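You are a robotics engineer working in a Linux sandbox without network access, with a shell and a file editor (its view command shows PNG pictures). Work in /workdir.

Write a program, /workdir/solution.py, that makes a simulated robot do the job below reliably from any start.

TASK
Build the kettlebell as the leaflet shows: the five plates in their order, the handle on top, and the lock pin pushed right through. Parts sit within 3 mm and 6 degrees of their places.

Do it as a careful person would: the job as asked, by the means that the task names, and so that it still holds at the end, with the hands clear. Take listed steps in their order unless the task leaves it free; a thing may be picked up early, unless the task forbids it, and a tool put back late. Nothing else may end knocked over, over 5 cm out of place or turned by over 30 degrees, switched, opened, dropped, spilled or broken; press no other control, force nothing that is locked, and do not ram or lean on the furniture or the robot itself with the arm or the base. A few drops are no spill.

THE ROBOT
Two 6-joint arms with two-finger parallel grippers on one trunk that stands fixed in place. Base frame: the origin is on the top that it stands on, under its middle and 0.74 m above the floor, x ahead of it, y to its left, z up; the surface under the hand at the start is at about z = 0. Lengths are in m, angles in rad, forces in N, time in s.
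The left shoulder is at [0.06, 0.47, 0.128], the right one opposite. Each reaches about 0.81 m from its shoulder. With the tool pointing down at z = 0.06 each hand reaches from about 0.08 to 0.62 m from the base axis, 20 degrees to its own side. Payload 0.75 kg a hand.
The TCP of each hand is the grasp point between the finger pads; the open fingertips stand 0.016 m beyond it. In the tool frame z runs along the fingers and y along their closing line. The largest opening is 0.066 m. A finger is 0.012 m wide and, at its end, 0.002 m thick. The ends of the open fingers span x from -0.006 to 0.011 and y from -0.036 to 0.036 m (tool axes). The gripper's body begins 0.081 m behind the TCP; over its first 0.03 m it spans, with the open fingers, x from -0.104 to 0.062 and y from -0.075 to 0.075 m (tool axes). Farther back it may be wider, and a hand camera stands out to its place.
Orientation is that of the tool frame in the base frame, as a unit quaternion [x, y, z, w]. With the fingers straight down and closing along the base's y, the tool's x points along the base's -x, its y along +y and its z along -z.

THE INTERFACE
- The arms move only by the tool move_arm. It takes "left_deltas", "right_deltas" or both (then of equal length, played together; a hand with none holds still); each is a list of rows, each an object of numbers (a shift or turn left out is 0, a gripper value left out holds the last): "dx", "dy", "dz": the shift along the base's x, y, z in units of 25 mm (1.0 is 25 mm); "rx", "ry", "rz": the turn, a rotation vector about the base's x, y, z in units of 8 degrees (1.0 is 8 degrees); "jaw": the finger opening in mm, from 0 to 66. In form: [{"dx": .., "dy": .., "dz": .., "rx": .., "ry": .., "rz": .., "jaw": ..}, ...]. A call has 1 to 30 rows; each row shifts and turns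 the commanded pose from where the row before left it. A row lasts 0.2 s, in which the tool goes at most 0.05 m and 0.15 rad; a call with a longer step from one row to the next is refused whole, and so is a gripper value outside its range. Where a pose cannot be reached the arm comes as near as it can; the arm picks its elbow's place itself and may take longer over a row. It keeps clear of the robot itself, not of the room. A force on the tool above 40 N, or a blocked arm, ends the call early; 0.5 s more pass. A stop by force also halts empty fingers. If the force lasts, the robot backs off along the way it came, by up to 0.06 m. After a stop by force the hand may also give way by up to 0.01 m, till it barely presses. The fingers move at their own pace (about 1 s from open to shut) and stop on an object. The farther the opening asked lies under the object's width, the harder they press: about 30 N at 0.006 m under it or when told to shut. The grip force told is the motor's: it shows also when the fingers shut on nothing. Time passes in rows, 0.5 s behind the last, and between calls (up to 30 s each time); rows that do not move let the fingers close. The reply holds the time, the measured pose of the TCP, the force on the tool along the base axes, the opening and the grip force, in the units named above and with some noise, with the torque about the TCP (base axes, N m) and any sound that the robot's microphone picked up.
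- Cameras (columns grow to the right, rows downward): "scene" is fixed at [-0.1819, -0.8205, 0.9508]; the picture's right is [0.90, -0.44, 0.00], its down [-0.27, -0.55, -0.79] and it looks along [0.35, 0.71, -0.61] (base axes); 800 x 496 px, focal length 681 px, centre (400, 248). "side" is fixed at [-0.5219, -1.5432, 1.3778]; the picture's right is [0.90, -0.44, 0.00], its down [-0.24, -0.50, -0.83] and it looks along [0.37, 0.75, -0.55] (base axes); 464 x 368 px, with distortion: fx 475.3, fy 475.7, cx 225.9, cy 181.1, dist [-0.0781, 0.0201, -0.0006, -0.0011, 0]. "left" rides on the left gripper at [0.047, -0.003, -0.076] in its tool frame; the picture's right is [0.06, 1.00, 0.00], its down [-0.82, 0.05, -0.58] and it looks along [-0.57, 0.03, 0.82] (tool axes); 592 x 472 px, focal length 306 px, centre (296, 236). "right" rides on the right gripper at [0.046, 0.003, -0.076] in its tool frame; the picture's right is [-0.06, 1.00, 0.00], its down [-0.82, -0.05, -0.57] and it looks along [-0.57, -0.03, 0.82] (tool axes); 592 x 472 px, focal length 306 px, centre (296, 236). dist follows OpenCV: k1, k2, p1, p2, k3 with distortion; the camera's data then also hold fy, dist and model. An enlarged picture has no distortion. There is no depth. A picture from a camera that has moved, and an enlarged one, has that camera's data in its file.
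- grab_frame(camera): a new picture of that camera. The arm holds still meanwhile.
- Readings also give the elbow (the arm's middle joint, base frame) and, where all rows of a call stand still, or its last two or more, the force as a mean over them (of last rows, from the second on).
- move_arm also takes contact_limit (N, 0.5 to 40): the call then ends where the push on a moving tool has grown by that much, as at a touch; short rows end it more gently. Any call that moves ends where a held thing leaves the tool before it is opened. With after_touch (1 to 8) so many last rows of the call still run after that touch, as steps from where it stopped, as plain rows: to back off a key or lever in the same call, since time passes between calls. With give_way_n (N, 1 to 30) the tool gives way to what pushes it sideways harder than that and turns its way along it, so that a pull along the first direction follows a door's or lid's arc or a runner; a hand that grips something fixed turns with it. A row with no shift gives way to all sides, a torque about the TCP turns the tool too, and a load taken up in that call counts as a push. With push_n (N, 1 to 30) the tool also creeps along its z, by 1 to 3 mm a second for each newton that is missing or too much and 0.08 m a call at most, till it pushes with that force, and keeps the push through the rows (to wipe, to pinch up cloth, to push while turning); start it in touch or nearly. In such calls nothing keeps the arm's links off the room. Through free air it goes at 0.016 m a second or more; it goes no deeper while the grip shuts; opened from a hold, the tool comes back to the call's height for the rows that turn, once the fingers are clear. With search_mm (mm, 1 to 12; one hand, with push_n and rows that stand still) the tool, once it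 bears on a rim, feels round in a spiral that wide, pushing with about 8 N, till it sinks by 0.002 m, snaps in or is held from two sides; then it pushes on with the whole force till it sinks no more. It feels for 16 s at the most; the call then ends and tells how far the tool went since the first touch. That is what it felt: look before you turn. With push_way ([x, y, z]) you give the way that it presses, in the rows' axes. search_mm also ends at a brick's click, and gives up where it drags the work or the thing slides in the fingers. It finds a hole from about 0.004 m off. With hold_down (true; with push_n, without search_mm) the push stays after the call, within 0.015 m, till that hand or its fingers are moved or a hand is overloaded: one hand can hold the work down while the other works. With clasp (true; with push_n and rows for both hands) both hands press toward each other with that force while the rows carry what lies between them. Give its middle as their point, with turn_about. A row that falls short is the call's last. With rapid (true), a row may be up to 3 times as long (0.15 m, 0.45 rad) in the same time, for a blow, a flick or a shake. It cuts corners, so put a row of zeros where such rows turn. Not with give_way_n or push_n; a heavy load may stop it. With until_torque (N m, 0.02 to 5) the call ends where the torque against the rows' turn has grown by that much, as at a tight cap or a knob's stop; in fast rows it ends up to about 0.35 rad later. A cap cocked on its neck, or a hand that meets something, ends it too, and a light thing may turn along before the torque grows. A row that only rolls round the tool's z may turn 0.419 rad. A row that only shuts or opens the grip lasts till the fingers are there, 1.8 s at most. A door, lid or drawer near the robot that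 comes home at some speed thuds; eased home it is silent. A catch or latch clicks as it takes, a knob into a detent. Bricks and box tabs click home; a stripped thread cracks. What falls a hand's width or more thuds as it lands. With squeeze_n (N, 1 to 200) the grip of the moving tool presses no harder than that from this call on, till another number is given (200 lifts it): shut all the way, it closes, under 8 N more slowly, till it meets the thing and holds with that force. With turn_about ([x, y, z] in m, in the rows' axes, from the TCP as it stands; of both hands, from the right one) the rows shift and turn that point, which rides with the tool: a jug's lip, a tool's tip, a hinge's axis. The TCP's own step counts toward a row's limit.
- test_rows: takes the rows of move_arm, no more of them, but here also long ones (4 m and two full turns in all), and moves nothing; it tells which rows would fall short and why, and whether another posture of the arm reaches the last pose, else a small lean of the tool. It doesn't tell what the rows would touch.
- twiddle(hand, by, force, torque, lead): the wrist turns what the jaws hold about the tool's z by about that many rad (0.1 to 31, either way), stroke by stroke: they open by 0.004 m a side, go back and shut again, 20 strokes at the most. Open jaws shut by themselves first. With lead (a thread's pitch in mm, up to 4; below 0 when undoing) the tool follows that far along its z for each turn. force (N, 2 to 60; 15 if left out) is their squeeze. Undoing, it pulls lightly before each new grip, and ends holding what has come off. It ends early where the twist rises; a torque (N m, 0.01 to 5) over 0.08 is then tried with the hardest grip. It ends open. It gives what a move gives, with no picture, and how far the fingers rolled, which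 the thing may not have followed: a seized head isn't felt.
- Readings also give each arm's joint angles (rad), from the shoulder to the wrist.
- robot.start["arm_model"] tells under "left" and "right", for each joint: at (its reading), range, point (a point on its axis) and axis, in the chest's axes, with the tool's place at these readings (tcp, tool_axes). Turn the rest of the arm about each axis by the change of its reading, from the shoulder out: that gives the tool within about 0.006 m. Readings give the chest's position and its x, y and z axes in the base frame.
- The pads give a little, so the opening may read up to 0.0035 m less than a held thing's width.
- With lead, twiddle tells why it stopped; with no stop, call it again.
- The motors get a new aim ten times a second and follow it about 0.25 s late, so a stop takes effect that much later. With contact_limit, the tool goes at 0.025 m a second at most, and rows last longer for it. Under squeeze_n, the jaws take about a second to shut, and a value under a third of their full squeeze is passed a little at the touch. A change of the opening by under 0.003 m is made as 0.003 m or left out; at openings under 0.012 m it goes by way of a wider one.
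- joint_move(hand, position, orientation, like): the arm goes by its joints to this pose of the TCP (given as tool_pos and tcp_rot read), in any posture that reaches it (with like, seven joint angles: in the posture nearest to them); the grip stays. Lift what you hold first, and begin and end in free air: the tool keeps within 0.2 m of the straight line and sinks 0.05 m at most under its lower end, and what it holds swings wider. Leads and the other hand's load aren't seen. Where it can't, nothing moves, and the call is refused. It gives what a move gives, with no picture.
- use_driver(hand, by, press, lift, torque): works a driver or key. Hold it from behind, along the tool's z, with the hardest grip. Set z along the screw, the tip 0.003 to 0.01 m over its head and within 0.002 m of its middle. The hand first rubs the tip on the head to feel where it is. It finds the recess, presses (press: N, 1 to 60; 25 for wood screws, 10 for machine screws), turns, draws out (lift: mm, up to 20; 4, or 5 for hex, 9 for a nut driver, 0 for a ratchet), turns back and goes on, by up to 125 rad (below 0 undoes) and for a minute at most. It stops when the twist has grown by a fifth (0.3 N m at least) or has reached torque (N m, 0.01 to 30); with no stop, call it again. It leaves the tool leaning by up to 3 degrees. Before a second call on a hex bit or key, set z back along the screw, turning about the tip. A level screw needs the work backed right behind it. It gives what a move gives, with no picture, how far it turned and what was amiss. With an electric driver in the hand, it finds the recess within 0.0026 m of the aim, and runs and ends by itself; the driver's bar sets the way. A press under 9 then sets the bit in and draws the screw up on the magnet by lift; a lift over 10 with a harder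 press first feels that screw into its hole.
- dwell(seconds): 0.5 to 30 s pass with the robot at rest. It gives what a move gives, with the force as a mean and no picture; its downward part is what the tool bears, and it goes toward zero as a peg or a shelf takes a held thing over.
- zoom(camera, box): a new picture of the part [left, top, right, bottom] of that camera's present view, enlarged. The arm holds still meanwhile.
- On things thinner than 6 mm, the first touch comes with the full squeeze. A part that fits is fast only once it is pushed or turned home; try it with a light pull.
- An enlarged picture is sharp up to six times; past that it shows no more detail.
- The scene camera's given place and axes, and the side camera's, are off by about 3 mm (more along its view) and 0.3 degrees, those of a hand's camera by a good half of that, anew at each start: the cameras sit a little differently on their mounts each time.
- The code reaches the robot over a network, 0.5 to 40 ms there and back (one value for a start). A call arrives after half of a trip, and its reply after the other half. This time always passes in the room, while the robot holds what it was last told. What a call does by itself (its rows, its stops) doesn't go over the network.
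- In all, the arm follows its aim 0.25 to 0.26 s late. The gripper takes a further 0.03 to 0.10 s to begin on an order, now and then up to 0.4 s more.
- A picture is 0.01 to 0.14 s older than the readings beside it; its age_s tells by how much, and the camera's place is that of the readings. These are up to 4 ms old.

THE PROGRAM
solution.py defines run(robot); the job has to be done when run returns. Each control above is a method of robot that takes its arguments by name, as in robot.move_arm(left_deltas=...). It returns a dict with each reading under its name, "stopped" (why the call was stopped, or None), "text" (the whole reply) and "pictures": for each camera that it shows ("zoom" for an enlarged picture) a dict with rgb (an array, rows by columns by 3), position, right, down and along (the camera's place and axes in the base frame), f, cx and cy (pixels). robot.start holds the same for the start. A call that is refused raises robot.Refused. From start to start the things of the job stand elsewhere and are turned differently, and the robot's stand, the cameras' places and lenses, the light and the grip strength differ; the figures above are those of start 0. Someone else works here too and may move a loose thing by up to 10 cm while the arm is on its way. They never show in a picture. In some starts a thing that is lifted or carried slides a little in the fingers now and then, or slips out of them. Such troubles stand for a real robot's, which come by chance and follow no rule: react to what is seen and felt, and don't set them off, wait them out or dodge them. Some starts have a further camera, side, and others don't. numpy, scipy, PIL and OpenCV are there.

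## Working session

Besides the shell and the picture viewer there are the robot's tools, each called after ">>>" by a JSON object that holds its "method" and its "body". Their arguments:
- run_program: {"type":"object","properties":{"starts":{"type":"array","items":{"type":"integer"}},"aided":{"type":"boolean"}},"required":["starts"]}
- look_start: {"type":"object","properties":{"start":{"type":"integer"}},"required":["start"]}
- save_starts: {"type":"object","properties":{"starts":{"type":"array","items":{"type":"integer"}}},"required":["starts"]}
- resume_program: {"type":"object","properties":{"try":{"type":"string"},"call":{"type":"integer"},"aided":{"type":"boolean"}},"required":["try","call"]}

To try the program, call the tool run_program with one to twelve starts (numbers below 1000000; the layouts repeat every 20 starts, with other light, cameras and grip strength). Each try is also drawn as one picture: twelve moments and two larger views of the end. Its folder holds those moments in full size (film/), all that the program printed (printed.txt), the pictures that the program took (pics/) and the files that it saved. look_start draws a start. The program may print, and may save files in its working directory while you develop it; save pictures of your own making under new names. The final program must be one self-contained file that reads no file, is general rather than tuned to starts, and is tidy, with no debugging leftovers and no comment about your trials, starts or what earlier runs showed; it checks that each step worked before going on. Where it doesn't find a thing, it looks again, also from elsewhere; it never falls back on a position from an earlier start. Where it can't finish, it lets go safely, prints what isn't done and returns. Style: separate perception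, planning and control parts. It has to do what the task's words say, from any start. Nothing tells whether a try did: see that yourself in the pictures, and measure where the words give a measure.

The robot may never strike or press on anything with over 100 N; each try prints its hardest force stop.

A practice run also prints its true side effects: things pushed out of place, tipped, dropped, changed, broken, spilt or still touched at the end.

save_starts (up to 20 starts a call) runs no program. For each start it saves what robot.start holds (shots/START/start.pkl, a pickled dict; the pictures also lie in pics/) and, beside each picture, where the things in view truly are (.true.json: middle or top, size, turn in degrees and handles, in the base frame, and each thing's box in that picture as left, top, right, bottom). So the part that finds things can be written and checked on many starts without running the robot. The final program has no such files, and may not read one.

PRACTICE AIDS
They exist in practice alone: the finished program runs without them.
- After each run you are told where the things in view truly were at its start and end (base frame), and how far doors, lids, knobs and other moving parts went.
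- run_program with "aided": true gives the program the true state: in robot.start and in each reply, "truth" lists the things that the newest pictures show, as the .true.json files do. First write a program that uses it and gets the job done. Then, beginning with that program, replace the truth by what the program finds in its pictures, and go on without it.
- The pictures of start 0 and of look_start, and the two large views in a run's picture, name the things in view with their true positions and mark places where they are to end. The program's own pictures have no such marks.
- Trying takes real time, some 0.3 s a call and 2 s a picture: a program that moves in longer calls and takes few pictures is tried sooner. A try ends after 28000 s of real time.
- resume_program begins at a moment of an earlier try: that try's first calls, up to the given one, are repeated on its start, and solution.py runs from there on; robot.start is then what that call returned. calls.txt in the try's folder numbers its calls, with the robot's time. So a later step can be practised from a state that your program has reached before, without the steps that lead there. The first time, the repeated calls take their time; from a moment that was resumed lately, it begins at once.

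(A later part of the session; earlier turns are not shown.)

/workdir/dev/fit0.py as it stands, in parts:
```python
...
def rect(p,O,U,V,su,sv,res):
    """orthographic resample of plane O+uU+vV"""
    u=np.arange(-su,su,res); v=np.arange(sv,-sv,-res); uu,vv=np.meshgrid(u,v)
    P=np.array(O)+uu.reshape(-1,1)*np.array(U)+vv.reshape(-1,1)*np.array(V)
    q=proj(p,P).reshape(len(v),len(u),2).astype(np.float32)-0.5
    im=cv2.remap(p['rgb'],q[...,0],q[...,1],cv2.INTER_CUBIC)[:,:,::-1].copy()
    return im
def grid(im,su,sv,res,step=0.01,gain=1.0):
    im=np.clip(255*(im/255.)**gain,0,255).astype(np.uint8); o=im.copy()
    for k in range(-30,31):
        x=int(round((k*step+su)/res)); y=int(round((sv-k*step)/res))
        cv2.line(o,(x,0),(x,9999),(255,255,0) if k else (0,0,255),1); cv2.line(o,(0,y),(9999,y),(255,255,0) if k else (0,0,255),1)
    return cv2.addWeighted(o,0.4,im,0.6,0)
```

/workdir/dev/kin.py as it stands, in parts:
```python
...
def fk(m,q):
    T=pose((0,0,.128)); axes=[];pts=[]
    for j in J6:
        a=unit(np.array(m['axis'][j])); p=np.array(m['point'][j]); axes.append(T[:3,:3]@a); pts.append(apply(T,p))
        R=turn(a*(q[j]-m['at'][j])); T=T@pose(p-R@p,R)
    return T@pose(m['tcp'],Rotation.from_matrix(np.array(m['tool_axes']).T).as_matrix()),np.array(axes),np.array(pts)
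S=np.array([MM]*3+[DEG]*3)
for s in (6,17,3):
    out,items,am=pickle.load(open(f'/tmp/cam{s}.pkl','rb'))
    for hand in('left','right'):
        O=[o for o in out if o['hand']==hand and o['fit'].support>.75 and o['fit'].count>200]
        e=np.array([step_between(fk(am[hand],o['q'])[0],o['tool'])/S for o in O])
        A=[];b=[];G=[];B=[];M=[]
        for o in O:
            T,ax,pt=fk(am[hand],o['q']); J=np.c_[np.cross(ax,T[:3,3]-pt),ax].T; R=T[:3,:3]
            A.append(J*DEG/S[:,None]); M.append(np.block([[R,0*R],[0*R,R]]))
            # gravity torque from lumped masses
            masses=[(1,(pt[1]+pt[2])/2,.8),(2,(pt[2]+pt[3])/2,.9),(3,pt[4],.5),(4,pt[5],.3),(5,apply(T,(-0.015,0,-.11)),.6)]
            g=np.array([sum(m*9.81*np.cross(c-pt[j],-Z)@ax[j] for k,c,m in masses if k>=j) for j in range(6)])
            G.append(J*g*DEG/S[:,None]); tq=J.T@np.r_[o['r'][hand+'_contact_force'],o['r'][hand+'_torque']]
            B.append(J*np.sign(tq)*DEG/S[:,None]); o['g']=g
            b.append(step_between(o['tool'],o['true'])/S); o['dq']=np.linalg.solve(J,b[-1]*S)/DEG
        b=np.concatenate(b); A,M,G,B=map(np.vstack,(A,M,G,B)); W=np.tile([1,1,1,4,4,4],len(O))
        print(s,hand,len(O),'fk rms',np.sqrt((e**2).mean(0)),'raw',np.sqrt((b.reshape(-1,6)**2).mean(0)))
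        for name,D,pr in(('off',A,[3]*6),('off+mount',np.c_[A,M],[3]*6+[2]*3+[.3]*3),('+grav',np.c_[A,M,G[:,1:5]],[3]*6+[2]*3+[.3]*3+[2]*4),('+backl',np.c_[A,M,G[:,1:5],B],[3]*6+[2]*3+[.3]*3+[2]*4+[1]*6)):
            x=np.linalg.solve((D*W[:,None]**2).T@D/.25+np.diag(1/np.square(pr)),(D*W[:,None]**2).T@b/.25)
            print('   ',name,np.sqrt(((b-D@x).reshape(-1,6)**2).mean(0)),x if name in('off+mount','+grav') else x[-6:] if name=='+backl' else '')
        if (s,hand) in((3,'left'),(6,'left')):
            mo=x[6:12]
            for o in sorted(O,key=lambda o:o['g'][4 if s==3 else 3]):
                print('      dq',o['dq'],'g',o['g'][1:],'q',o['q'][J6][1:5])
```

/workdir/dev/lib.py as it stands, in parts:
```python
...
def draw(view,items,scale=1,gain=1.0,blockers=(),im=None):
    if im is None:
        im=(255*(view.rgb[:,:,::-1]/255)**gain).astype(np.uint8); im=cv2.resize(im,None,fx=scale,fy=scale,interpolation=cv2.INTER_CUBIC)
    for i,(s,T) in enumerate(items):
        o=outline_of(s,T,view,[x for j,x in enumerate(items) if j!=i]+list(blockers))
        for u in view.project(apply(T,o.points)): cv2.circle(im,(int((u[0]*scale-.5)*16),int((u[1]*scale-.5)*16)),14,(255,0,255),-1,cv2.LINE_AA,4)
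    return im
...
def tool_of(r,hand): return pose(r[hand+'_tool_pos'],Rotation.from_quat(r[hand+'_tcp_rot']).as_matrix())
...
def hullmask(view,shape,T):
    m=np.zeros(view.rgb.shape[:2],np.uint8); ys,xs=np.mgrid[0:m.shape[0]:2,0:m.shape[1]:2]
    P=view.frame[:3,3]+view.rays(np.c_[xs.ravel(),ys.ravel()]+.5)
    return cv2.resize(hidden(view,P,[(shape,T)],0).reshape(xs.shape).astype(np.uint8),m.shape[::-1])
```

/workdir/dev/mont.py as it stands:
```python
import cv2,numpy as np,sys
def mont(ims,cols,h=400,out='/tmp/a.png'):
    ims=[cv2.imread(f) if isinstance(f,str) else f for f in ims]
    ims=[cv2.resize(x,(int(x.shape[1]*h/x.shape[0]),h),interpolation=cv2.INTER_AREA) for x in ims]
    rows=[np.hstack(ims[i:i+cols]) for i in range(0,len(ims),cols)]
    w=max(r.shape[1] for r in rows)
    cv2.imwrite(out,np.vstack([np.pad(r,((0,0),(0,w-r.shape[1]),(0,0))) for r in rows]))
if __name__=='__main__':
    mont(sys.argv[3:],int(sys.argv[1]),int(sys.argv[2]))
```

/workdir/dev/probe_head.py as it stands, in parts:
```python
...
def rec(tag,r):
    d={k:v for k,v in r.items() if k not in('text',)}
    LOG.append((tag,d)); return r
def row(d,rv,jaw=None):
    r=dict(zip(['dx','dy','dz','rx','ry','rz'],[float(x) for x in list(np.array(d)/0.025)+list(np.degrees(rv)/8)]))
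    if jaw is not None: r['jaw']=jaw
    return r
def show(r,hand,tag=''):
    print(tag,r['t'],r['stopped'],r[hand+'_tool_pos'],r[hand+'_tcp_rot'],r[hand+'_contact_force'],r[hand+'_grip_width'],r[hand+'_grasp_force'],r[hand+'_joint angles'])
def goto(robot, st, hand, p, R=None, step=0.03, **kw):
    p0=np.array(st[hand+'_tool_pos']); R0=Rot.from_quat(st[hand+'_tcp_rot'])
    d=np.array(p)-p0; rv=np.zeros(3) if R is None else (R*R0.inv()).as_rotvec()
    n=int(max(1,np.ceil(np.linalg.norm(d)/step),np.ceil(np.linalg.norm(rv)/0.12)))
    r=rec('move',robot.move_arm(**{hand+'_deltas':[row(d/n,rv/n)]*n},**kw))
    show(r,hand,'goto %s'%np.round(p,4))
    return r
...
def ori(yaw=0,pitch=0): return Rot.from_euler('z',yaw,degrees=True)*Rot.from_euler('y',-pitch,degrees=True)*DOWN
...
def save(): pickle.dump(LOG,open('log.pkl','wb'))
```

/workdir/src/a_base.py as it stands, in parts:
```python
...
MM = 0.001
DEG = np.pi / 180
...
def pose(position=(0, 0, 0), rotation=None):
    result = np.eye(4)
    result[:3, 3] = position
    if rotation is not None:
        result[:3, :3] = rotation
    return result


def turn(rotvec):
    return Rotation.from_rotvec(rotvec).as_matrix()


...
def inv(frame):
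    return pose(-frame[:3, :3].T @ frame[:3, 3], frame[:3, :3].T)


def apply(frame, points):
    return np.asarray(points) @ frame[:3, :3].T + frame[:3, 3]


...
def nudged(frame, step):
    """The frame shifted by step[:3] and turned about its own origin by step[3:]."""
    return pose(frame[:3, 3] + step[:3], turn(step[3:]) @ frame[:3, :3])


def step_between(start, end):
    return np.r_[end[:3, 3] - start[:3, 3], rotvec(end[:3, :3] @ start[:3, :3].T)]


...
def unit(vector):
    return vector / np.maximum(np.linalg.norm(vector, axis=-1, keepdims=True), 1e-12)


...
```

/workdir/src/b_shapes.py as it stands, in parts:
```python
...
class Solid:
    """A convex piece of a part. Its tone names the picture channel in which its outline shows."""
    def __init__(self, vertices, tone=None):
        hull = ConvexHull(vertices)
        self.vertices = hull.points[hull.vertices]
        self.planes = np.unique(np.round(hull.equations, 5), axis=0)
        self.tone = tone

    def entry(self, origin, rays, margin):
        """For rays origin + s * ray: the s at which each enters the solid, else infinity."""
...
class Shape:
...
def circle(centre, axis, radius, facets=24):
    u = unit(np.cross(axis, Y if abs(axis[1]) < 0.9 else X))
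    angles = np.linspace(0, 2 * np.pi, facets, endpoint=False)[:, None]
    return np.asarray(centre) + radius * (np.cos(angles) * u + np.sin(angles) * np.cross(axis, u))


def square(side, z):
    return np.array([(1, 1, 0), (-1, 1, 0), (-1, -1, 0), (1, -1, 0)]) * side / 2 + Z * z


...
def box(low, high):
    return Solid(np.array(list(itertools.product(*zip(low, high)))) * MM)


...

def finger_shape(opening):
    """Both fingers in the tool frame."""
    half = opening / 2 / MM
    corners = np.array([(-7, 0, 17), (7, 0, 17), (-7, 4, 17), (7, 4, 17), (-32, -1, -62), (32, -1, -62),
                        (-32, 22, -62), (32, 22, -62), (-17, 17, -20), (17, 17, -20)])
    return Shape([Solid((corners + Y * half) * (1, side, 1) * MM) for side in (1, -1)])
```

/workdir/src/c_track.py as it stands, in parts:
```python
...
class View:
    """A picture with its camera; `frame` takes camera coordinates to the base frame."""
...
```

```bash
cd /workdir; python3 - <<'E'
src=open('dev/kin.py').read().split("for s in (6,17,3):")[0]
open('dev/kin.py','w').write(src+'''
for s in (6,17,3):
    out,items,am=pickle.load(open(f'/tmp/cam{s}.pkl','rb'))
    for hand in('left','right'):
        O=[o for o in out if o['hand']==hand and o['fit'].support>.85 and o['fit'].count>250]
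        A=[];b=[];G=[];B=[];M=[];P=[];Lk=[]
        for o in O:
            T,ax,pt=fk(am[hand],o['q']); C=o['v'].frame; c=C[:3,3]+C[:3,2]*.2
            tw=lambda w,p:np.r_[np.cross(w,c-p),w]
            J=np.array([tw(a,p) for a,p in zip(ax,pt)]).T; R=C[:3,:3]
            A.append(J*DEG/S[:,None]); M.append(np.array([np.r_[r,0,0,0] for r in R.T]+[tw(r,C[:3,3])*DEG/S for r in R.T]).T)
            P.append(np.array([np.r_[r,0,0,0] for r in np.eye(3)]+[tw(r,pt[0])*DEG/S for r in (X,Y)]).T)
            Lk.append(np.array([np.r_[unit(pt[2]-pt[1]),0,0,0],np.r_[ax[3],0,0,0]]).T)
            masses=[(1,(pt[1]+pt[2])/2,.8),(2,(pt[2]+pt[3])/2,.9),(3,pt[4],.5),(4,pt[5],.3),(5,apply(T,(-0.015,0,-.11)),.6)]
            g=np.array([sum(m*9.81*np.cross(c_-pt[j],-Z)@ax[j] for k,c_,m in masses if k>=j) for j in range(6)])
            G.append(J*g*DEG/S[:,None]); B.append(J*np.tanh(g/.05)*DEG/S[:,None])
            b.append(step_between(pose(c),inv(o['G'])@pose(c))/S)
        b=np.concatenate(b); A,M,G,B,P,Lk=map(np.vstack,(A,M,G,B,P,Lk)); W0=np.tile([1,1,1,3,3,3],len(O))
        print(s,hand,len(O)); p0=[3]*6+[2,2,3]+[.3]*3
        for name,D,pr in(('o+m',np.c_[A,M],p0),('grav',np.c_[A,M,G[:,1:5]],p0+[.3,.3,1,1]),('backl',np.c_[A,M,B[:,3:5]],p0+[1]*2),('root',np.c_[A,M,P],p0+[2]*3+[.3]*2),('link',np.c_[A,M,Lk],p0+[2]*2)):
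            W=W0*1.
            for it in range(6):
                x=np.linalg.solve((D*W[:,None]**2).T@D/.16+np.diag(1/np.square(pr)),(D*W[:,None]**2).T@b/.16)
                r=((b-D@x)*W0).reshape(-1,6); n=np.linalg.norm(r,axis=1); W=W0*np.repeat(1/np.sqrt(1+(n/1.5)**4),6)
            k=n<3; print('   %5s'%name,k.sum(),np.sqrt(((b-D@x).reshape(-1,6)[k]**2).mean(0)),x if name=='o+m' else x[12:])
''')
E
python3 dev/kin.py
```

```text
6 left 20
     o+m 19 [0.68 0.88 1.2  0.12 0.13 0.09] [-0.54 -1.05  1.49  3.3  -2.39 -1.31 -0.08  1.35 -3.54 -0.19  0.1   0.1 ]
    grav 19 [0.66 0.74 0.3  0.24 0.14 0.08] [ 0.08 -0.23  0.3  -0.02]
   backl 19 [0.66 0.73 1.2  0.16 0.14 0.09] [ 0.02 -0.06]
    root 20 [0.2  0.34 0.25 0.1  0.11 0.08] [-5.14  3.96  1.31  0.   -0.12]
    link 20 [0.69 0.64 0.43 0.14 0.12 0.09] [-1.39  4.14]
6 right 21
     o+m 21 [0.41 0.61 0.37 0.18 0.11 0.1 ] [-0.6  -0.16  0.37  0.5   0.25  2.69  1.4   0.59 -4.28 -0.22  0.02  0.01]
    grav 21 [0.41 0.59 0.33 0.16 0.12 0.1 ] [-0.02 -0.09 -0.2  -0.22]
   backl 21 [0.43 0.54 0.38 0.15 0.12 0.1 ] [ 0.   -0.13]
    root 21 [0.3  0.44 0.32 0.14 0.08 0.11] [ 2.94  0.13 -0.76  0.08  0.31]
    link 21 [0.42 0.59 0.36 0.17 0.11 0.1 ] [0.04 0.66]
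17 left 19
     o+m 19 [0.57 0.53 0.59 0.25 0.1  0.14] [ 1.14  0.03  0.29 -1.27 -1.59 -2.43  0.69  0.3  -0.53 -0.05  0.07  0.07]
    grav 19 [0.57 0.56 0.38 0.26 0.1  0.13] [ 0.03  0.22 -0.29 -0.15]
   backl 19 [0.58 0.57 0.58 0.23 0.11 0.13] [-0.07  0.01]
    root 19 [0.3  0.32 0.39 0.15 0.1  0.11] [-3.31 -0.13  1.34  0.03 -0.37]
    link 19 [0.56 0.58 0.45 0.25 0.1  0.13] [0.76 1.4 ]
17 right 19
     o+m 19 [0.32 0.39 0.43 0.13 0.13 0.09] [ 1.05  0.17  0.13 -2.47 -0.76  1.44  0.18 -0.05  1.84 -0.06 -0.21 -0.13]
    grav 19 [0.33 0.37 0.43 0.13 0.13 0.09] [0.   0.02 0.06 0.22]
   backl 19 [0.34 0.37 0.43 0.12 0.12 0.09] [0.01 0.04]
    root 19 [0.24 0.33 0.32 0.1  0.12 0.08] [-1.99  1.22 -0.51  0.09 -0.32]
    link 19 [0.3  0.4  0.42 0.13 0.13 0.09] [0.45 0.32]
3 left 15
     o+m 14 [0.47 0.91 0.95 0.12 0.12 0.05] [-0.83 -0.97  0.88  3.21 -1.7   3.14 -2.11 -0.31  1.5   0.01 -0.1  -0.06]
    grav 15 [0.41 0.75 0.51 0.18 0.13 0.05] [ 0.03 -0.59  0.19  0.03]
   backl 15 [0.4  0.76 1.12 0.15 0.13 0.06] [-0.01 -0.1 ]
    root 15 [0.31 0.39 0.36 0.1  0.12 0.06] [-5.04  1.32  0.74 -0.25  0.31]
    link 15 [0.48 0.6  0.62 0.13 0.12 0.05] [-2.09  2.75]
3 right 18
     o+m 18 [0.54 0.7  0.44 0.2  0.13 0.08] [-0.63  0.55 -0.51 -0.04  1.95 -2.27  1.37  0.1  -1.8  -0.04  0.09  0.01]
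    grav 18 [0.54 0.7  0.39 0.19 0.11 0.08] [-0.04  0.01 -0.28 -0.19]
   backl 18 [0.6  0.71 0.45 0.17 0.11 0.08] [-0.03 -0.11]
    root 18 [0.39 0.55 0.35 0.12 0.14 0.06] [ 5.91 -0.54 -0.46 -0.17  0.2 ]
    link 18 [0.62 0.72 0.37 0.19 0.12 0.07] [0.42 1.54]
```

```bash
cd /workdir; cat dev/probe_head.py > solution.py; cat >> solution.py <<'E'
def run(robot):
    sys.stdout=open('out.txt','w')
    st=rec('start',robot.start)
    st=goto(robot,st,'right',[0.3,-0.25,0.25],ori(0,0))
    st=goto(robot,st,'left',[0.3,0.0,0.30],ori(-90,62))
    rec('grab left',robot.grab_frame(camera='left'))
    st=goto(robot,st,'right',[0.3,-0.25,0.25],ori(90,0))
    rec('grab left',robot.grab_frame(camera='left'))
    for w in (66,56,24,0):
        st=rec('move',robot.move_arm(right_deltas=[{'jaw':w}]*3,left_deltas=[{'jaw':66}]*3)); show(st,'right')
        rec('grab right',robot.grab_frame(camera='right'))
    rec('grab scene',robot.grab_frame(camera='scene'))
    st=rec('move',robot.move_arm(right_deltas=[{'jaw':66}]*3))
    st=goto(robot,st,'left',[0.3,0.3,0.30],ori(0,0))
    st=goto(robot,st,'right',[0.2,-0.25,0.05],ori(0,0))
    for i in range(2): st=robot.move_arm(right_deltas=[row([0,0,0],[0,0,0])]*3); show(st,'right','rest')
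    st=robot.move_arm(right_deltas=[row([0,0,-0.004],[0,0,0])]*14,contact_limit=6); show(st,'right','touch'); print(st['text'])
    for i in range(2): st=robot.move_arm(right_deltas=[row([0,0,0],[0,0,0])]*3); show(st,'right','rest')
    for i in range(5): st=robot.move_arm(right_deltas=[row([0,0,-0.002],[0,0,0])]); show(st,'right','press 2')
    for i in range(2): st=robot.move_arm(right_deltas=[row([0,0,0],[0,0,0])]*3); show(st,'right','rest')
    for i in range(8): st=robot.move_arm(right_deltas=[row([0,0,0.003],[0,0,0])]); show(st,'right','up 3')
    for tgt in ([0.22,-0.23,0.06],[0.2,-0.25,0.08],[0.21,-0.25,0.05]):
        for i in range(7): st=goto(robot,st,'right',tgt,ori(0,0))
    r=robot.test_rows(right_deltas=[row([0.3,0.3,0],[0,0,0])]); print({k:v for k,v in r.items()})
    save()
E
```

```text
(no output)
```

>>> {"method": "run_program", "body": {"starts": [9]}}

```text
start 9: the program ran to its end; ended at 58 s after 59 calls; force stops 0; side effects: none; picture: runs/006_start9/film.png
truly, at the start (base frame, m): teal weight plate middle [0.095, 0.227, 0.007], turned 102.0 degrees; yellow weight plate middle [0.325, -0.065, 0.007], turned -96.0 degrees; red weight plate middle [0.468, 0.298, 0.007], turned -9.0 degrees; yellow weight plate middle [0.307, 0.368, 0.007], turned -98.0 degrees; teal weight plate middle [0.141, -0.041, 0.007], turned 146.0 degrees; kettlebell handle middle [0.487, -0.126, 0.06], turned 87.0 degrees; lock pin middle [0.332, -0.2, 0.021], turned -90.0 degrees; kettlebell base middle [0.346, 0.13, 0.058], turned -90.0 degrees; leaflet middle [0.663, 0.261, 0.133], turned -88.0 degrees
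truly, at the end (base frame, m): teal weight plate middle [0.095, 0.227, 0.007], turned 102.0 degrees; yellow weight plate middle [0.325, -0.065, 0.007], turned -96.0 degrees; red weight plate middle [0.468, 0.298, 0.007], turned -9.0 degrees; yellow weight plate middle [0.307, 0.368, 0.007], turned -98.0 degrees; teal weight plate middle [0.141, -0.041, 0.007], turned 146.0 degrees; kettlebell handle middle [0.487, -0.126, 0.06], turned 87.0 degrees; lock pin middle [0.332, -0.2, 0.021], turned -90.0 degrees; kettlebell base middle [0.346, 0.13, 0.058], turned -90.0 degrees; leaflet middle [0.663, 0.261, 0.133], turned -88.0 degrees
```

```bash
cd /workdir; d=$(ls -d runs/*_start9 | tail -1); echo $d; grep -v "^left\|^chest\|^right" $d/out.txt | sed 's/ 0.06[0-9]* 0.[0-9] \[.*//' | cut -c1-400; ls $d/pics/*.png | xargs -n1 basename | tr '\n' ' '
```

```text
runs/006_start9
goto [ 0.3  -0.25  0.25] 2.0 None [0.302, -0.2442, 0.2499] [0.003, 1.0, -0.002, -0.005] [4.6, 5.1, 3.3]
goto [0.3 0.  0.3] 5.7 None [0.2997, 0.0037, 0.2947] [0.608, 0.608, -0.365, 0.356] [-3.9, 5.7, -2.4]
goto [ 0.3  -0.25  0.25] 9.0 None [0.2992, -0.2537, 0.2516] [-0.706, 0.708, 0.018, -0.014] [0.6, -0.5, -2.0]
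 10.2 None [0.2992, -0.2538, 0.2519] [-0.706, 0.708, 0.018, -0.014] [0.3, -0.3, -2.8]
 11.5 None [0.2991, -0.2536, 0.2521] [0.709, -0.704, -0.02, 0.014] [-0.9, 0.0, -1.4] 0.0561 0.0 [0.712, -0.101, 0.0, 1.609, 0.037, 1.663, -0.862]
 13.0 None [0.2996, -0.2541, 0.2521] [0.71, -0.704, -0.018, 0.013] [-0.4, 0.0, -2.2] 0.0241 0.0 [0.712, -0.101, 0.0, 1.607, 0.035, 1.665, -0.862]
 14.6 None [0.2995, -0.2539, 0.2523] [0.709, -0.705, -0.02, 0.012] [2.0, 1.4, -0.8] 0.0 22.8 [0.712, -0.101, 0.0, 1.607, 0.037, 1.665, -0.862]
goto [0.3 0.3 0.3] 20.6 None [0.2976, 0.2998, 0.3038] [0.005, 1.0, 0.004, 0.004] [-5.0, 1.9, -5.1]
goto [ 0.2  -0.25  0.05] 23.9 None [0.1983, -0.2489, 0.06] [-0.002, 1.0, -0.009, 0.008] [0.5, 0.7, 3.4]
rest 25.0 None [0.1978, -0.2491, 0.0592] [-0.002, 1.0, -0.009, 0.008] [1.9, 0.3, 3.8]
rest 26.1 None [0.1977, -0.2494, 0.0589] [-0.002, 1.0, -0.01, 0.007] [0.1, 0.8, 2.2]
touch 29.1 stopped in row 13 (right hand): the force on the tool changed by as much as was asked; the commanded pose now lies on the row's line, as far along as the tool got [0.1982, -0.25, 0.0189] [-0.001, 1.0, -0.007, 0.009] [-0.5, -2.4, 5.2]
t: 29.1
stopped in row 13 (right hand): the force on the tool changed by as much as was asked; the commanded pose now lies on the row's line, as far along as the tool got
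rest 30.2 None [0.1982, -0.2501, 0.019] [-0.001, 1.0, -0.007, 0.009] [-1.4, -1.7, 0.8]
rest 31.4 None [0.1982, -0.2501, 0.0191] [-0.001, 1.0, -0.007, 0.009] [-0.5, -1.8, 0.3]
press 2 32.1 None [0.1982, -0.25, 0.019] [-0.001, 1.0, -0.007, 0.009] [-1.5, -3.1, 3.1]
press 2 32.8 None [0.1984, -0.2491, 0.019] [-0.001, 1.0, -0.005, 0.009] [-2.6, -3.2, 8.4]
press 2 33.5 None [0.1985, -0.2487, 0.0188] [-0.003, 1.0, -0.004, 0.009] [-4.0, -5.0, 16.6]
press 2 34.2 None [0.1986, -0.2487, 0.0187] [-0.004, 1.0, -0.004, 0.01] [-6.1, -9.0, 22.5]
press 2 34.9 None [0.1987, -0.2483, 0.0185] [-0.005, 1.0, -0.002, 0.011] [-6.1, -10.8, 33.9]
rest 36.0 None [0.1987, -0.2482, 0.0185] [-0.005, 1.0, -0.002, 0.011] [-5.1, -11.4, 35.9]
rest 37.1 None [0.1987, -0.2483, 0.0185] [-0.005, 1.0, -0.002, 0.011] [-5.4, -10.3, 35.0]
up 3 37.9 None [0.1987, -0.2485, 0.0186] [-0.006, 1.0, -0.002, 0.011] [-4.0, -7.9, 24.1]
up 3 38.6 None [0.1987, -0.2492, 0.0188] [-0.005, 1.0, -0.004, 0.011] [-3.0, -5.3, 12.7]
up 3 39.3 None [0.1983, -0.2495, 0.0189] [-0.002, 1.0, -0.004, 0.01] [-0.4, -1.3, 5.8]
up 3 40.0 None [0.1974, -0.2511, 0.0191] [0.001, 1.0, -0.009, 0.007] [-0.4, -2.0, -2.0]
up 3 40.7 None [0.1964, -0.2531, 0.0194] [0.001, 1.0, -0.015, 0.003] [-0.7, -1.2, -4.1]
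up 3 41.4 None [0.1954, -0.2545, 0.0199] [0.001, 1.0, -0.018, 0.001] [-0.4, -0.3, -5.8]
up 3 42.1 None [0.1957, -0.254, 0.0224] [0.001, 1.0, -0.018, 0.002] [0.4, -0.3, -5.0]
up 3 42.9 None [0.1957, -0.2531, 0.0254] [0.0, 1.0, -0.019, 0.002] [1.4, 0.3, -4.6]
goto [ 0.22 -0.23  0.06] 43.8 None [0.2194, -0.2292, 0.0585] [-0.001, 1.0, 0.003, 0.001] [-0.7, -1.0, -3.7]
goto [ 0.22 -0.23  0.06] 44.5 None [0.2207, -0.2288, 0.0608] [0.0, 1.0, 0.003, -0.001] [-1.5, -1.3, -4.2]
goto [ 0.22 -0.23  0.06] 45.2 None [0.2203, -0.2298, 0.061] [0.0, 1.0, 0.001, -0.002] [-0.2, -1.0, -2.5]
goto [ 0.22 -0.23  0.06] 45.9 None [0.2214, -0.2298, 0.0612] [0.003, 1.0, -0.002, 0.003] [2.7, 3.5, -1.6]
goto [ 0.22 -0.23  0.06] 46.6 None [0.2207, -0.2293, 0.0611] [0.002, 1.0, 0.0, 0.002] [1.9, 3.1, -0.8]
goto [ 0.22 -0.23  0.06] 47.3 None [0.2195, -0.2291, 0.0603] [-0.002, 1.0, 0.002, 0.0] [2.8, 6.5, -1.1]
goto [ 0.22 -0.23  0.06] 48.1 None [0.2189, -0.2301, 0.0601] [-0.002, 1.0, 0.001, -0.002] [0.8, 2.7, -1.8]
goto [ 0.2  -0.25  0.08] 49.0 None [0.2032, -0.2477, 0.08] [0.003, 1.0, 0.001, -0.001] [3.9, 4.8, -1.2]
goto [ 0.2  -0.25  0.08] 49.7 None [0.1999, -0.2507, 0.0811] [-0.002, 1.0, -0.001, 0.005] [4.3, 5.3, -1.6]
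goto [ 0.2  -0.25  0.08] 50.4 None [0.1984, -0.2499, 0.0808] [-0.001, 1.0, 0.001, 0.001] [1.3, 3.3, -0.9]
goto [ 0.2  -0.25  0.08] 51.1 None [0.2002, -0.2508, 0.0808] [-0.001, 1.0, 0.002, 0.001] [1.0, 1.7, 0.4]
goto [ 0.2  -0.25  0.08] 51.8 None [0.1998, -0.2516, 0.0808] [0.002, 1.0, 0.0, 0.0] [-1.4, -1.1, -1.4]
goto [ 0.2  -0.25  0.08] 52.5 None [0.199, -0.2509, 0.0809] [0.004, 1.0, 0.0, 0.0] [-2.5, -4.4, -0.2]
goto [ 0.2  -0.25  0.08] 53.3 None [0.1997, -0.2499, 0.0798] [-0.003, 1.0, 0.0, -0.002] [-1.5, -2.4, -0.3]
goto [ 0.21 -0.25  0.05] 54.2 None [0.2117, -0.246, 0.0544] [-0.003, 1.0, 0.006, 0.003] [1.6, 0.2, 3.6]
goto [ 0.21 -0.25  0.05] 54.9 None [0.2109, -0.2496, 0.0502] [-0.002, 1.0, 0.003, 0.002] [-0.5, 0.9, 4.0]
goto [ 0.21 -0.25  0.05] 55.6 None [0.2103, -0.2502, 0.0498] [0.001, 1.0, 0.0, 0.0] [1.7, 0.3, 2.2]
goto [ 0.21 -0.25  0.05] 56.3 None [0.2102, -0.2505, 0.0496] [0.001, 1.0, 0.0, 0.0] [0.7, -0.3, 2.0]
goto [ 0.21 -0.25  0.05] 57.0 None [0.2097, -0.2511, 0.0494] [0.002, 1.0, -0.002, -0.001] [1.3, 0.4, 0.7]
goto [ 0.21 -0.25  0.05] 57.7 None [0.2094, -0.2511, 0.0493] [0.002, 1.0, -0.002, -0.002] [-1.3, -2.0, 1.7]
goto [ 0.21 -0.25  0.05] 58.5 None [0.2088, -0.2508, 0.0493] [0.001, 1.0, -0.002, -0.002] [-1.2, -2.6, 0.2]
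{'stopped': None, 'text': 'right hand would fall short: row 1 (row 1: the arm is stretched; short by 0.095 m and 0.0 rad; no clear posture reaches the last pose from here)', 'right hand would fall short': 'row 1 (row 1: the arm is stretched; short by 0.095 m and 0.0 rad; no clear posture reaches the last pose from here)', 'pictures': {}}
000_left.png 000_right.png 000_scene.png 000_side.png 004_left.png 006_left.png 008_right.png 011_right.png 013_right.png 015_right.png 016_scene.png 
```

```bash
cd /workdir; cat > dev/t.py <<'E'
exec(open('/workdir/dev/fit0.py').read())
exec(open('/workdir/dev/lib.py').read())
d='runs/006_start9/'
L=pickle.load(open(d+'log.pkl','rb')); ims=[]
for tag,r in L:
    if tag=='move': last=r
    if tag=='grab left':
        T=tool_of(last,'right'); p=r['pictures']['left']; U=T[:3,0] if not ims else T[:3,1]
        ims.append(grid(rect(p,apply(T,(0,0,-.1)),U,-T[:3,2],.15,.15,.0005),.15,.15,.0005,step=.02,gain=.5))
    if tag=='grab right':
        v=View(r['pictures']['right']); im=draw(v,[],gain=.6); m=hullmask(v,finger_shape(last['right_grip_width']),tool_of(last,'right'))
        cv2.drawContours(im,cv2.findContours(m,0,1)[0],-1,(0,255,0),1); ims.append(im)
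    if tag=='grab scene': ims.append(draw(View(r['pictures']['scene']),[],gain=.6))
mont([ims[i] for i in(0,1,6,2,4,5)],3,500)
E
python3 dev/t.py
```

```text
(no output)
```

View /tmp/a.png

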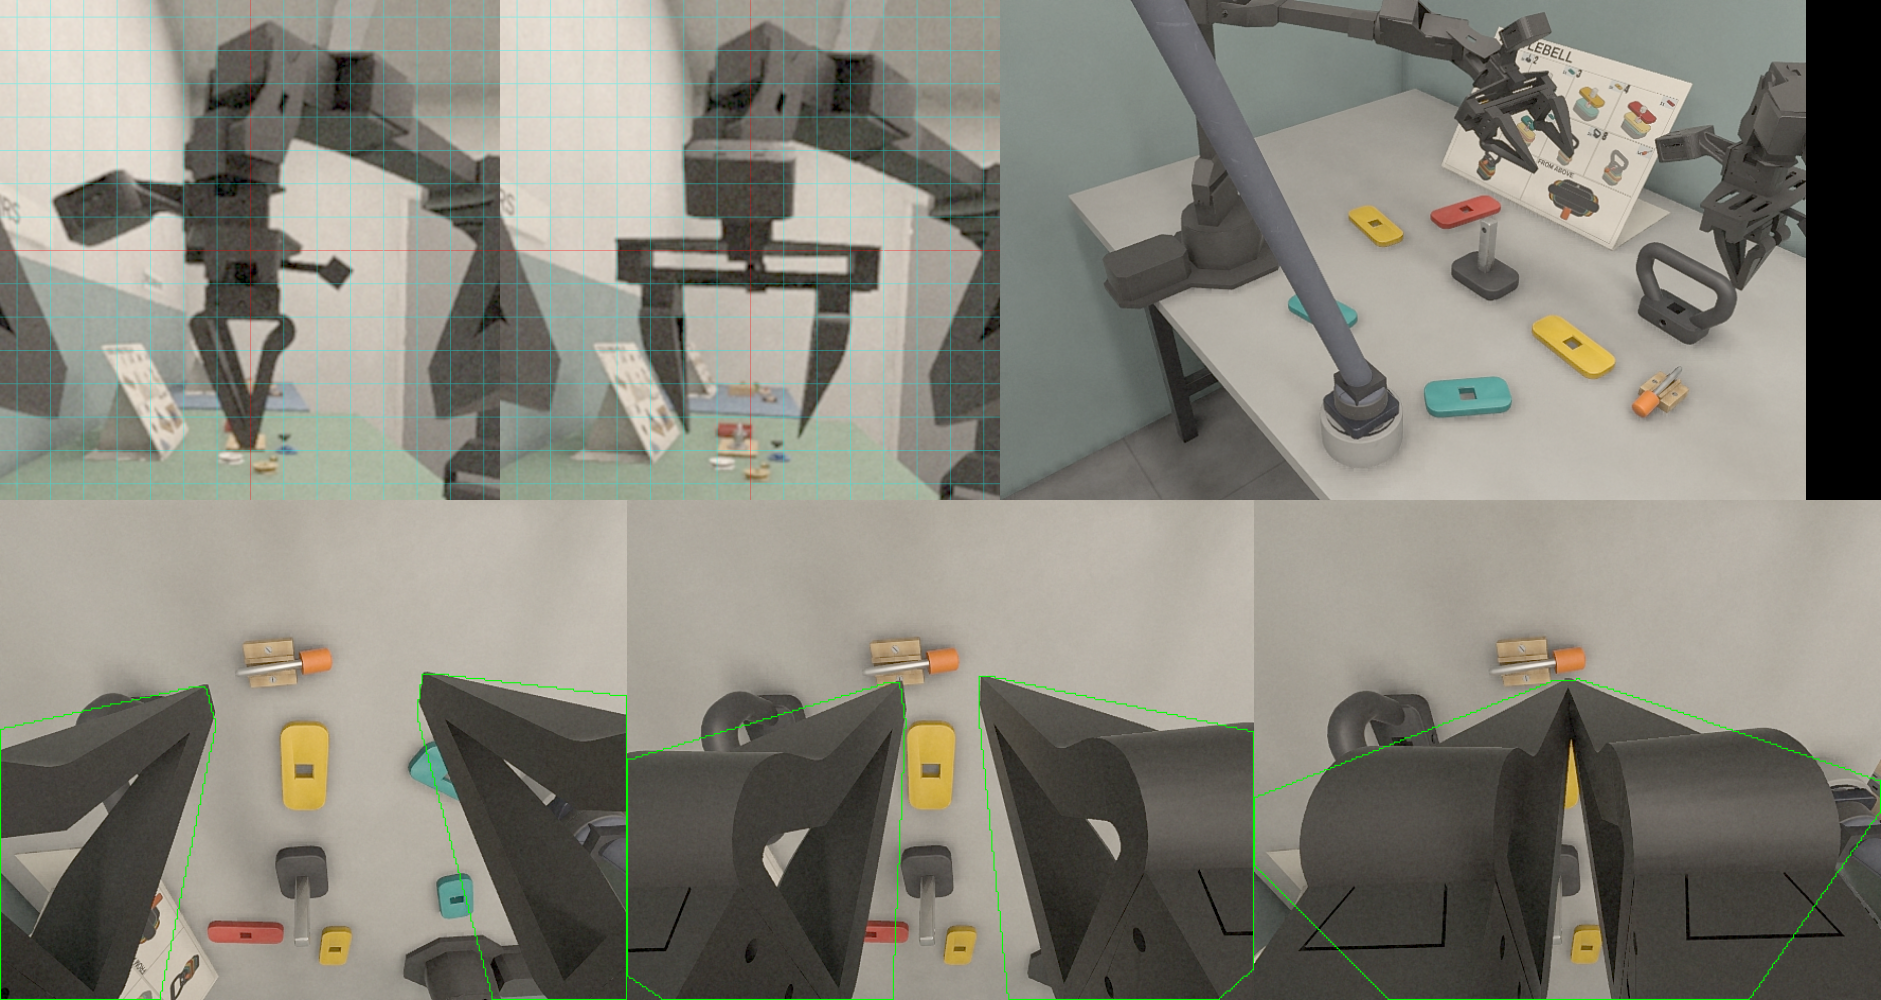

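```bash
cd /workdir; python3 - <<'E'
import re
s=open('src/a_base.py').read()
s=s.replace("    return Rotation.from_rotvec(rotvec).as_matrix()","    return cv2.Rodrigues(np.asarray(rotvec, float))[0]")
open('src/a_base.py','w').write(s)
s=open('src/b_shapes.py').read()
s=s[:s.index("def finger_shape")]
s+='''def finger_shape(opening):
    """Both fingers in the tool frame."""
    corners = np.array([(-6, 0, 16), (7, 0, 16), (-6, 3, 16), (7, 3, 16), (-18, 17, -18), (18, 17, -18),
                        (-31, 3, -52), (29, 3, -52), (-31, 28, -52), (29, 28, -52),
                        (-24, 4, -80), (22, 4, -80), (-24, 30, -80), (22, 30, -80)]) * MM
    return Shape([Solid((corners + Y * opening / 2) * (1, side, 1)) for side in (1, -1)])


OPEN = 66 * MM
PALM = Shape([box((-24, -77, -108), (24, 77, -80)), box((-42, -35, -240), (34, 35, -100)),
              box((-120, -27, -150), (-40, 27, -100)), box((20, -13, -98), (63, 13, -70))])

'''
s=s.replace('''        self.tone = tone

    def entry''','''        self.middle = self.vertices.mean(axis=0)
        self.radius = np.linalg.norm(self.vertices - self.middle, axis=1).max()
        self.tone = tone

    def entry''')
open('src/b_shapes.py','w').write(s)
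E
cat > src/e_kin.py <<'E'

# ----------------------------------------------------------------------------------------------
# Planning: the arm's kinematics and what is wrong with its readings
# ----------------------------------------------------------------------------------------------

class Chain:
    """One arm's joints. `errors` holds its root's displacement, joint offsets and camera mount."""

    ERROR_SPREAD = np.r_[[8 * MM] * 2, 4 * MM, [0.3 * DEG] * 3, np.array([1.5, 1, 1, 2.5, 2.5, 2.5]) * DEG,
                         [1.5 * MM] * 2, 3 * MM, [0.2 * DEG] * 3]

    def __init__(self, model, chest):
        self.used = [i for i, (low, high) in enumerate(model["range"]) if high > low]
        self.limits = np.array(model["range"])[self.used]
        self.zero = np.array(model["at"])[self.used]
        self.axes = unit(np.array(model["axis"])[self.used]) @ chest[:3, :3].T
        self.points = apply(chest, np.array(model["point"])[self.used])
        self.tool = chest @ pose(model["tcp"], Rotation.from_matrix(np.array(model["tool_axes"]).T).as_matrix())
        self.shoulder = self.points[1]
        self.errors = np.zeros(18)

    def linkage(self, q):
        """Tool pose, joint axes and joint points by the readings' own model."""
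        rotation, shift, axes, points = np.eye(3), np.zeros(3), [], []
        for axis, point, angle in zip(self.axes, self.points, q - self.zero):
            axes.append(rotation @ axis)
            points.append(rotation @ point + shift)
            rotation = rotation @ turn(axis * angle)
            shift = points[-1] - rotation @ point
        return pose(shift, rotation) @ self.tool, np.array(axes), np.array(points)

    def root(self, errors):
        return nudged(pose(self.shoulder), errors[:6]) @ pose(-self.shoulder)

    def true_tool(self, q, errors=None):
        errors = self.errors if errors is None else errors
        return self.root(errors) @ self.linkage(q + errors[6:12])[0]

    def true_camera(self, q, camera_as_read, errors=None):
        errors = self.errors if errors is None else errors
        mount = inv(self.linkage(q)[0]) @ camera_as_read
        return self.true_tool(q, errors) @ mount @ nudged(np.eye(4), errors[12:])

    def jacobian(self, q):
        tool, axes, points = self.linkage(q)
        return tool, np.c_[np.cross(axes, tool[:3, 3] - points), axes].T

    def solve(self, tool, seed):
        """Joint readings at which the readings' model puts the tool there, or None."""
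        q = np.array(seed, float)
        for _ in range(30):
            now, jacobian = self.jacobian(q)
            step = step_between(now, tool)
            if np.abs(step).max() < 1e-6:
                return q
            change = np.linalg.solve(jacobian.T @ jacobian + 1e-6 * np.eye(6), jacobian.T @ step)
            q += change * min(1.0, 0.5 / np.abs(change).max())
            q[2] = max(q[2], self.limits[2, 0])
        return None

    def reach(self, tool, seed=None):
        """Joint readings that truly put the tool there, elbow up and wrist bent down, or None."""
        tool = inv(self.root(self.errors)) @ tool
        wrist = apply(tool, apply(inv(self.tool), self.points[4])) - self.shoulder
        if np.linalg.norm(wrist) > sum(np.linalg.norm(self.points[i] - self.points[2]) for i in (1, 4)):
            return None
        q = self.solve(tool, self.first_guess(tool, wrist) if seed is None else seed + self.errors[6:12])
        if q is None:
            return None
        q -= self.errors[6:12]
        q[5] = (q[5] + np.pi) % (2 * np.pi) - np.pi
        return q if self.ease(q) > 0 else None

    def first_guess(self, tool, wrist):
        home = self.points[4] - self.shoulder
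        swing = np.arctan2(wrist[1], wrist[0]) - np.arctan2(home[1], home[0])
        q = np.array([self.zero[0] + swing * np.sign(self.axes[0, 2]), 0.2, 1.4, 0.0, 1.5, 0.0])
        now, axes, _ = self.linkage(q)
        q[5] = np.arctan2(np.cross(now[:3, 0], tool[:3, 0]) @ axes[5], now[:3, 0] @ tool[:3, 0])
        return q

    def ease(self, q):
        """Distance (rad) from the joints' limits, the stretched elbow and the straight wrist."""
        return min((q - self.limits[:, 0]).min() - 0.05, (self.limits[:, 1] - q).min() - 0.05,
                   q[2] - 0.25, q[4] - 0.25, 2.0 - abs(q[3]))

    def calibrate(self, sightings, target):
        """Fits the errors to (joints, camera as read, target in the camera, information) sightings."""
        def residuals(errors):
            steps = [step_between(self.true_camera(q, camera, errors) @ seen, target)
                     for q, camera, seen, _ in sightings]
            return np.array([whiten @ step for step, (*_, whiten) in zip(steps, sightings)])

        errors, weights = self.errors.copy(), np.ones(len(sightings))
        for _ in range(8):
            now = residuals(errors)
            slope = np.array([((residuals(errors + 1e-5 * e) - now) * weights[:, None]).ravel() / 1e-5
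                              for e in np.eye(18)]).T
            prior = np.diag(self.ERROR_SPREAD ** -2)
            errors -= np.linalg.solve(slope.T @ slope + prior,
                                      slope.T @ (now * weights[:, None]).ravel() + prior @ errors)
            misfit = np.linalg.norm(residuals(errors), axis=1)
            weights = 1 / np.sqrt(1 + (misfit / max(4.0, 2 * np.median(misfit))) ** 4)
        self.errors = errors
        return misfit

E
cat > dev/build.py <<'E'
import glob,sys
extra=sys.argv[1:]
s=''.join(open(f).read() for f in sorted(glob.glob('/workdir/src/*.py'))).rstrip('\n')+'\n'
for f in extra: s+='\n\n'+open(f).read()
open('/workdir/solution.py','w').write(s)
E
cat > dev/lagtest.py <<'E'
import pickle,sys
def tool_of(r,hand): return pose(r[hand+'_tool_pos'],Rotation.from_quat(r[hand+'_tcp_rot']).as_matrix())
def run(robot):
    st=robot.start; chest=pose(st['chest position']); log=[]
    rng=np.random.default_rng(0)
    for hand,s in(('right',-1),('left',1)):
        ch=Chain(st['arm_model'][hand],chest); cmd=tool_of(st,hand); qc=ch.solve(cmd,ch.zero)
        def go(q,n):
            nonlocal cmd,qc
            rows=[]
            for k in range(1,n+1):
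                T=ch.linkage(qc+(q-qc)*k/n)[0]; d=step_between(cmd,T); cmd=T
                rows.append(dict(zip(['dx','dy','dz','rx','ry','rz'],map(float,np.r_[d[:3]/.025,d[3:]/DEG/8]))))
            r=robot.move_arm(**{hand+'_deltas':rows}); qc=q.copy()
            qr=np.array(r[hand+'_joint angles'])[ch.used]
            log.append((hand,q.copy(),ch.solve(tool_of(r,hand),qr),qr,r[hand+'_contact_force'],r[hand+'_torque']))
        q0=ch.reach(pose((.3,s*.2,.22),np.diag([-1.,1,-1])))
        go(q0,20)
        for sign in(1,-1,1):
            for k in range(14): go(qc+sign*np.array([.002,.0015,.0015,.004,.002,.004]),1)
            for k in range(3): go(qc,1)
        for k in range(16): go(q0+rng.uniform(-.08,.08,6),4)
    pickle.dump(log,open('log.pkl','wb'))
E
python3 dev/build.py dev/lagtest.py
```

```text
(no output)
```

>>> {"method": "run_program", "body": {"starts": [9,23], "aided": true}}

```text
start 9: the program ran to its end; ended at 126 s after 136 calls; force stops 0; side effects: none; picture: runs/007_start9/film.png
truly, at the start (base frame, m): teal weight plate middle [0.095, 0.227, 0.007], turned 102.0 degrees; yellow weight plate middle [0.325, -0.065, 0.007], turned -96.0 degrees; red weight plate middle [0.468, 0.298, 0.007], turned -9.0 degrees; yellow weight plate middle [0.307, 0.368, 0.007], turned -98.0 degrees; teal weight plate middle [0.141, -0.041, 0.007], turned 146.0 degrees; kettlebell handle middle [0.487, -0.126, 0.06], turned 87.0 degrees; lock pin middle [0.332, -0.2, 0.021], turned -90.0 degrees; kettlebell base middle [0.346, 0.13, 0.058], turned -90.0 degrees; leaflet middle [0.663, 0.261, 0.133], turned -88.0 degrees
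truly, at the end (base frame, m): teal weight plate middle [0.095, 0.227, 0.007], turned 102.0 degrees; yellow weight plate middle [0.325, -0.065, 0.007], turned -96.0 degrees; red weight plate middle [0.468, 0.298, 0.007], turned -9.0 degrees; yellow weight plate middle [0.307, 0.368, 0.007], turned -98.0 degrees; teal weight plate middle [0.141, -0.041, 0.007], turned 146.0 degrees; kettlebell handle middle [0.487, -0.126, 0.06], turned 87.0 degrees; lock pin middle [0.332, -0.2, 0.021], turned -90.0 degrees; kettlebell base middle [0.346, 0.13, 0.058], turned -90.0 degrees; leaflet middle [0.663, 0.261, 0.133], turned -88.0 degrees

start 23: the program ran to its end; ended at 129 s after 136 calls; force stops 0; side effects: none; picture: runs/007_start23/film.png
truly, at the start (base frame, m): teal weight plate middle [0.183, 0.021, 0.007], turned 170.0 degrees; yellow weight plate middle [0.34, -0.155, 0.007], turned -84.0 degrees; red weight plate middle [0.492, 0.275, 0.007], turned -152.0 degrees; yellow weight plate middle [0.343, 0.248, 0.007], turned -89.0 degrees; teal weight plate middle [0.226, -0.14, 0.007], turned -83.0 degrees; kettlebell handle middle [0.523, -0.21, 0.06], turned 150.0 degrees; lock pin middle [0.332, -0.3, 0.021], turned -90.0 degrees; kettlebell base middle [0.346, 0.03, 0.058], turned -90.0 degrees; leaflet middle [0.68, 0.107, 0.133], turned -90.0 degrees
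truly, at the end (base frame, m): teal weight plate middle [0.183, 0.021, 0.007], turned 170.0 degrees; yellow weight plate middle [0.34, -0.155, 0.007], turned -84.0 degrees; red weight plate middle [0.492, 0.275, 0.007], turned -152.0 degrees; yellow weight plate middle [0.343, 0.248, 0.007], turned -89.0 degrees; teal weight plate middle [0.226, -0.14, 0.007], turned -83.0 degrees; kettlebell handle middle [0.523, -0.21, 0.06], turned 150.0 degrees; lock pin middle [0.332, -0.3, 0.021], turned -90.0 degrees; kettlebell base middle [0.346, 0.03, 0.058], turned -90.0 degrees; leaflet middle [0.68, 0.107, 0.133], turned -90.0 degrees
```

```bash
cd /workdir; python3 -c "import matplotlib; print(matplotlib.__version__)"; cat > dev/t.py <<'E'
import pickle,numpy as np,glob,cv2
im=np.full((4*220,6*320,3),255,np.uint8); r=0
for d in sorted(glob.glob('runs/007_*')):
    L=pickle.load(open(d+'/log.pkl','rb'))
    for hand in('right','left'):
        l=[x for x in L if x[0]==hand]; c=np.array([x[1] for x in l]); q=np.array([x[2] for x in l]); lag=(c-q)*1000
        for j in range(6):
            ox,oy=j*320+10,r*220+110
            for v in(-20,-10,0,10,20): cv2.line(im,(ox,oy-v*4),(ox+300,oy-v*4),(200,200,200) if v else (0,0,0))
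            for k in range(len(l)):
                up=k and c[k,j]-c[k-1,j]
                cv2.circle(im,(ox+int(k*4.4),int(oy-lag[k,j]*4)),2,(0,0,255) if up>0 else (255,0,0) if up<0 else (0,160,0),-1)
        r+=1
cv2.imwrite('/tmp/a.png',im)
E
python3 dev/t.py
```

```text
Traceback (most recent call last):
  File "<string>", line 1, in <module>
    import matplotlib; print(matplotlib.__version__)
    ^^^^^^^^^^^^^^^^^
ModuleNotFoundError: No module named 'matplotlib'
```

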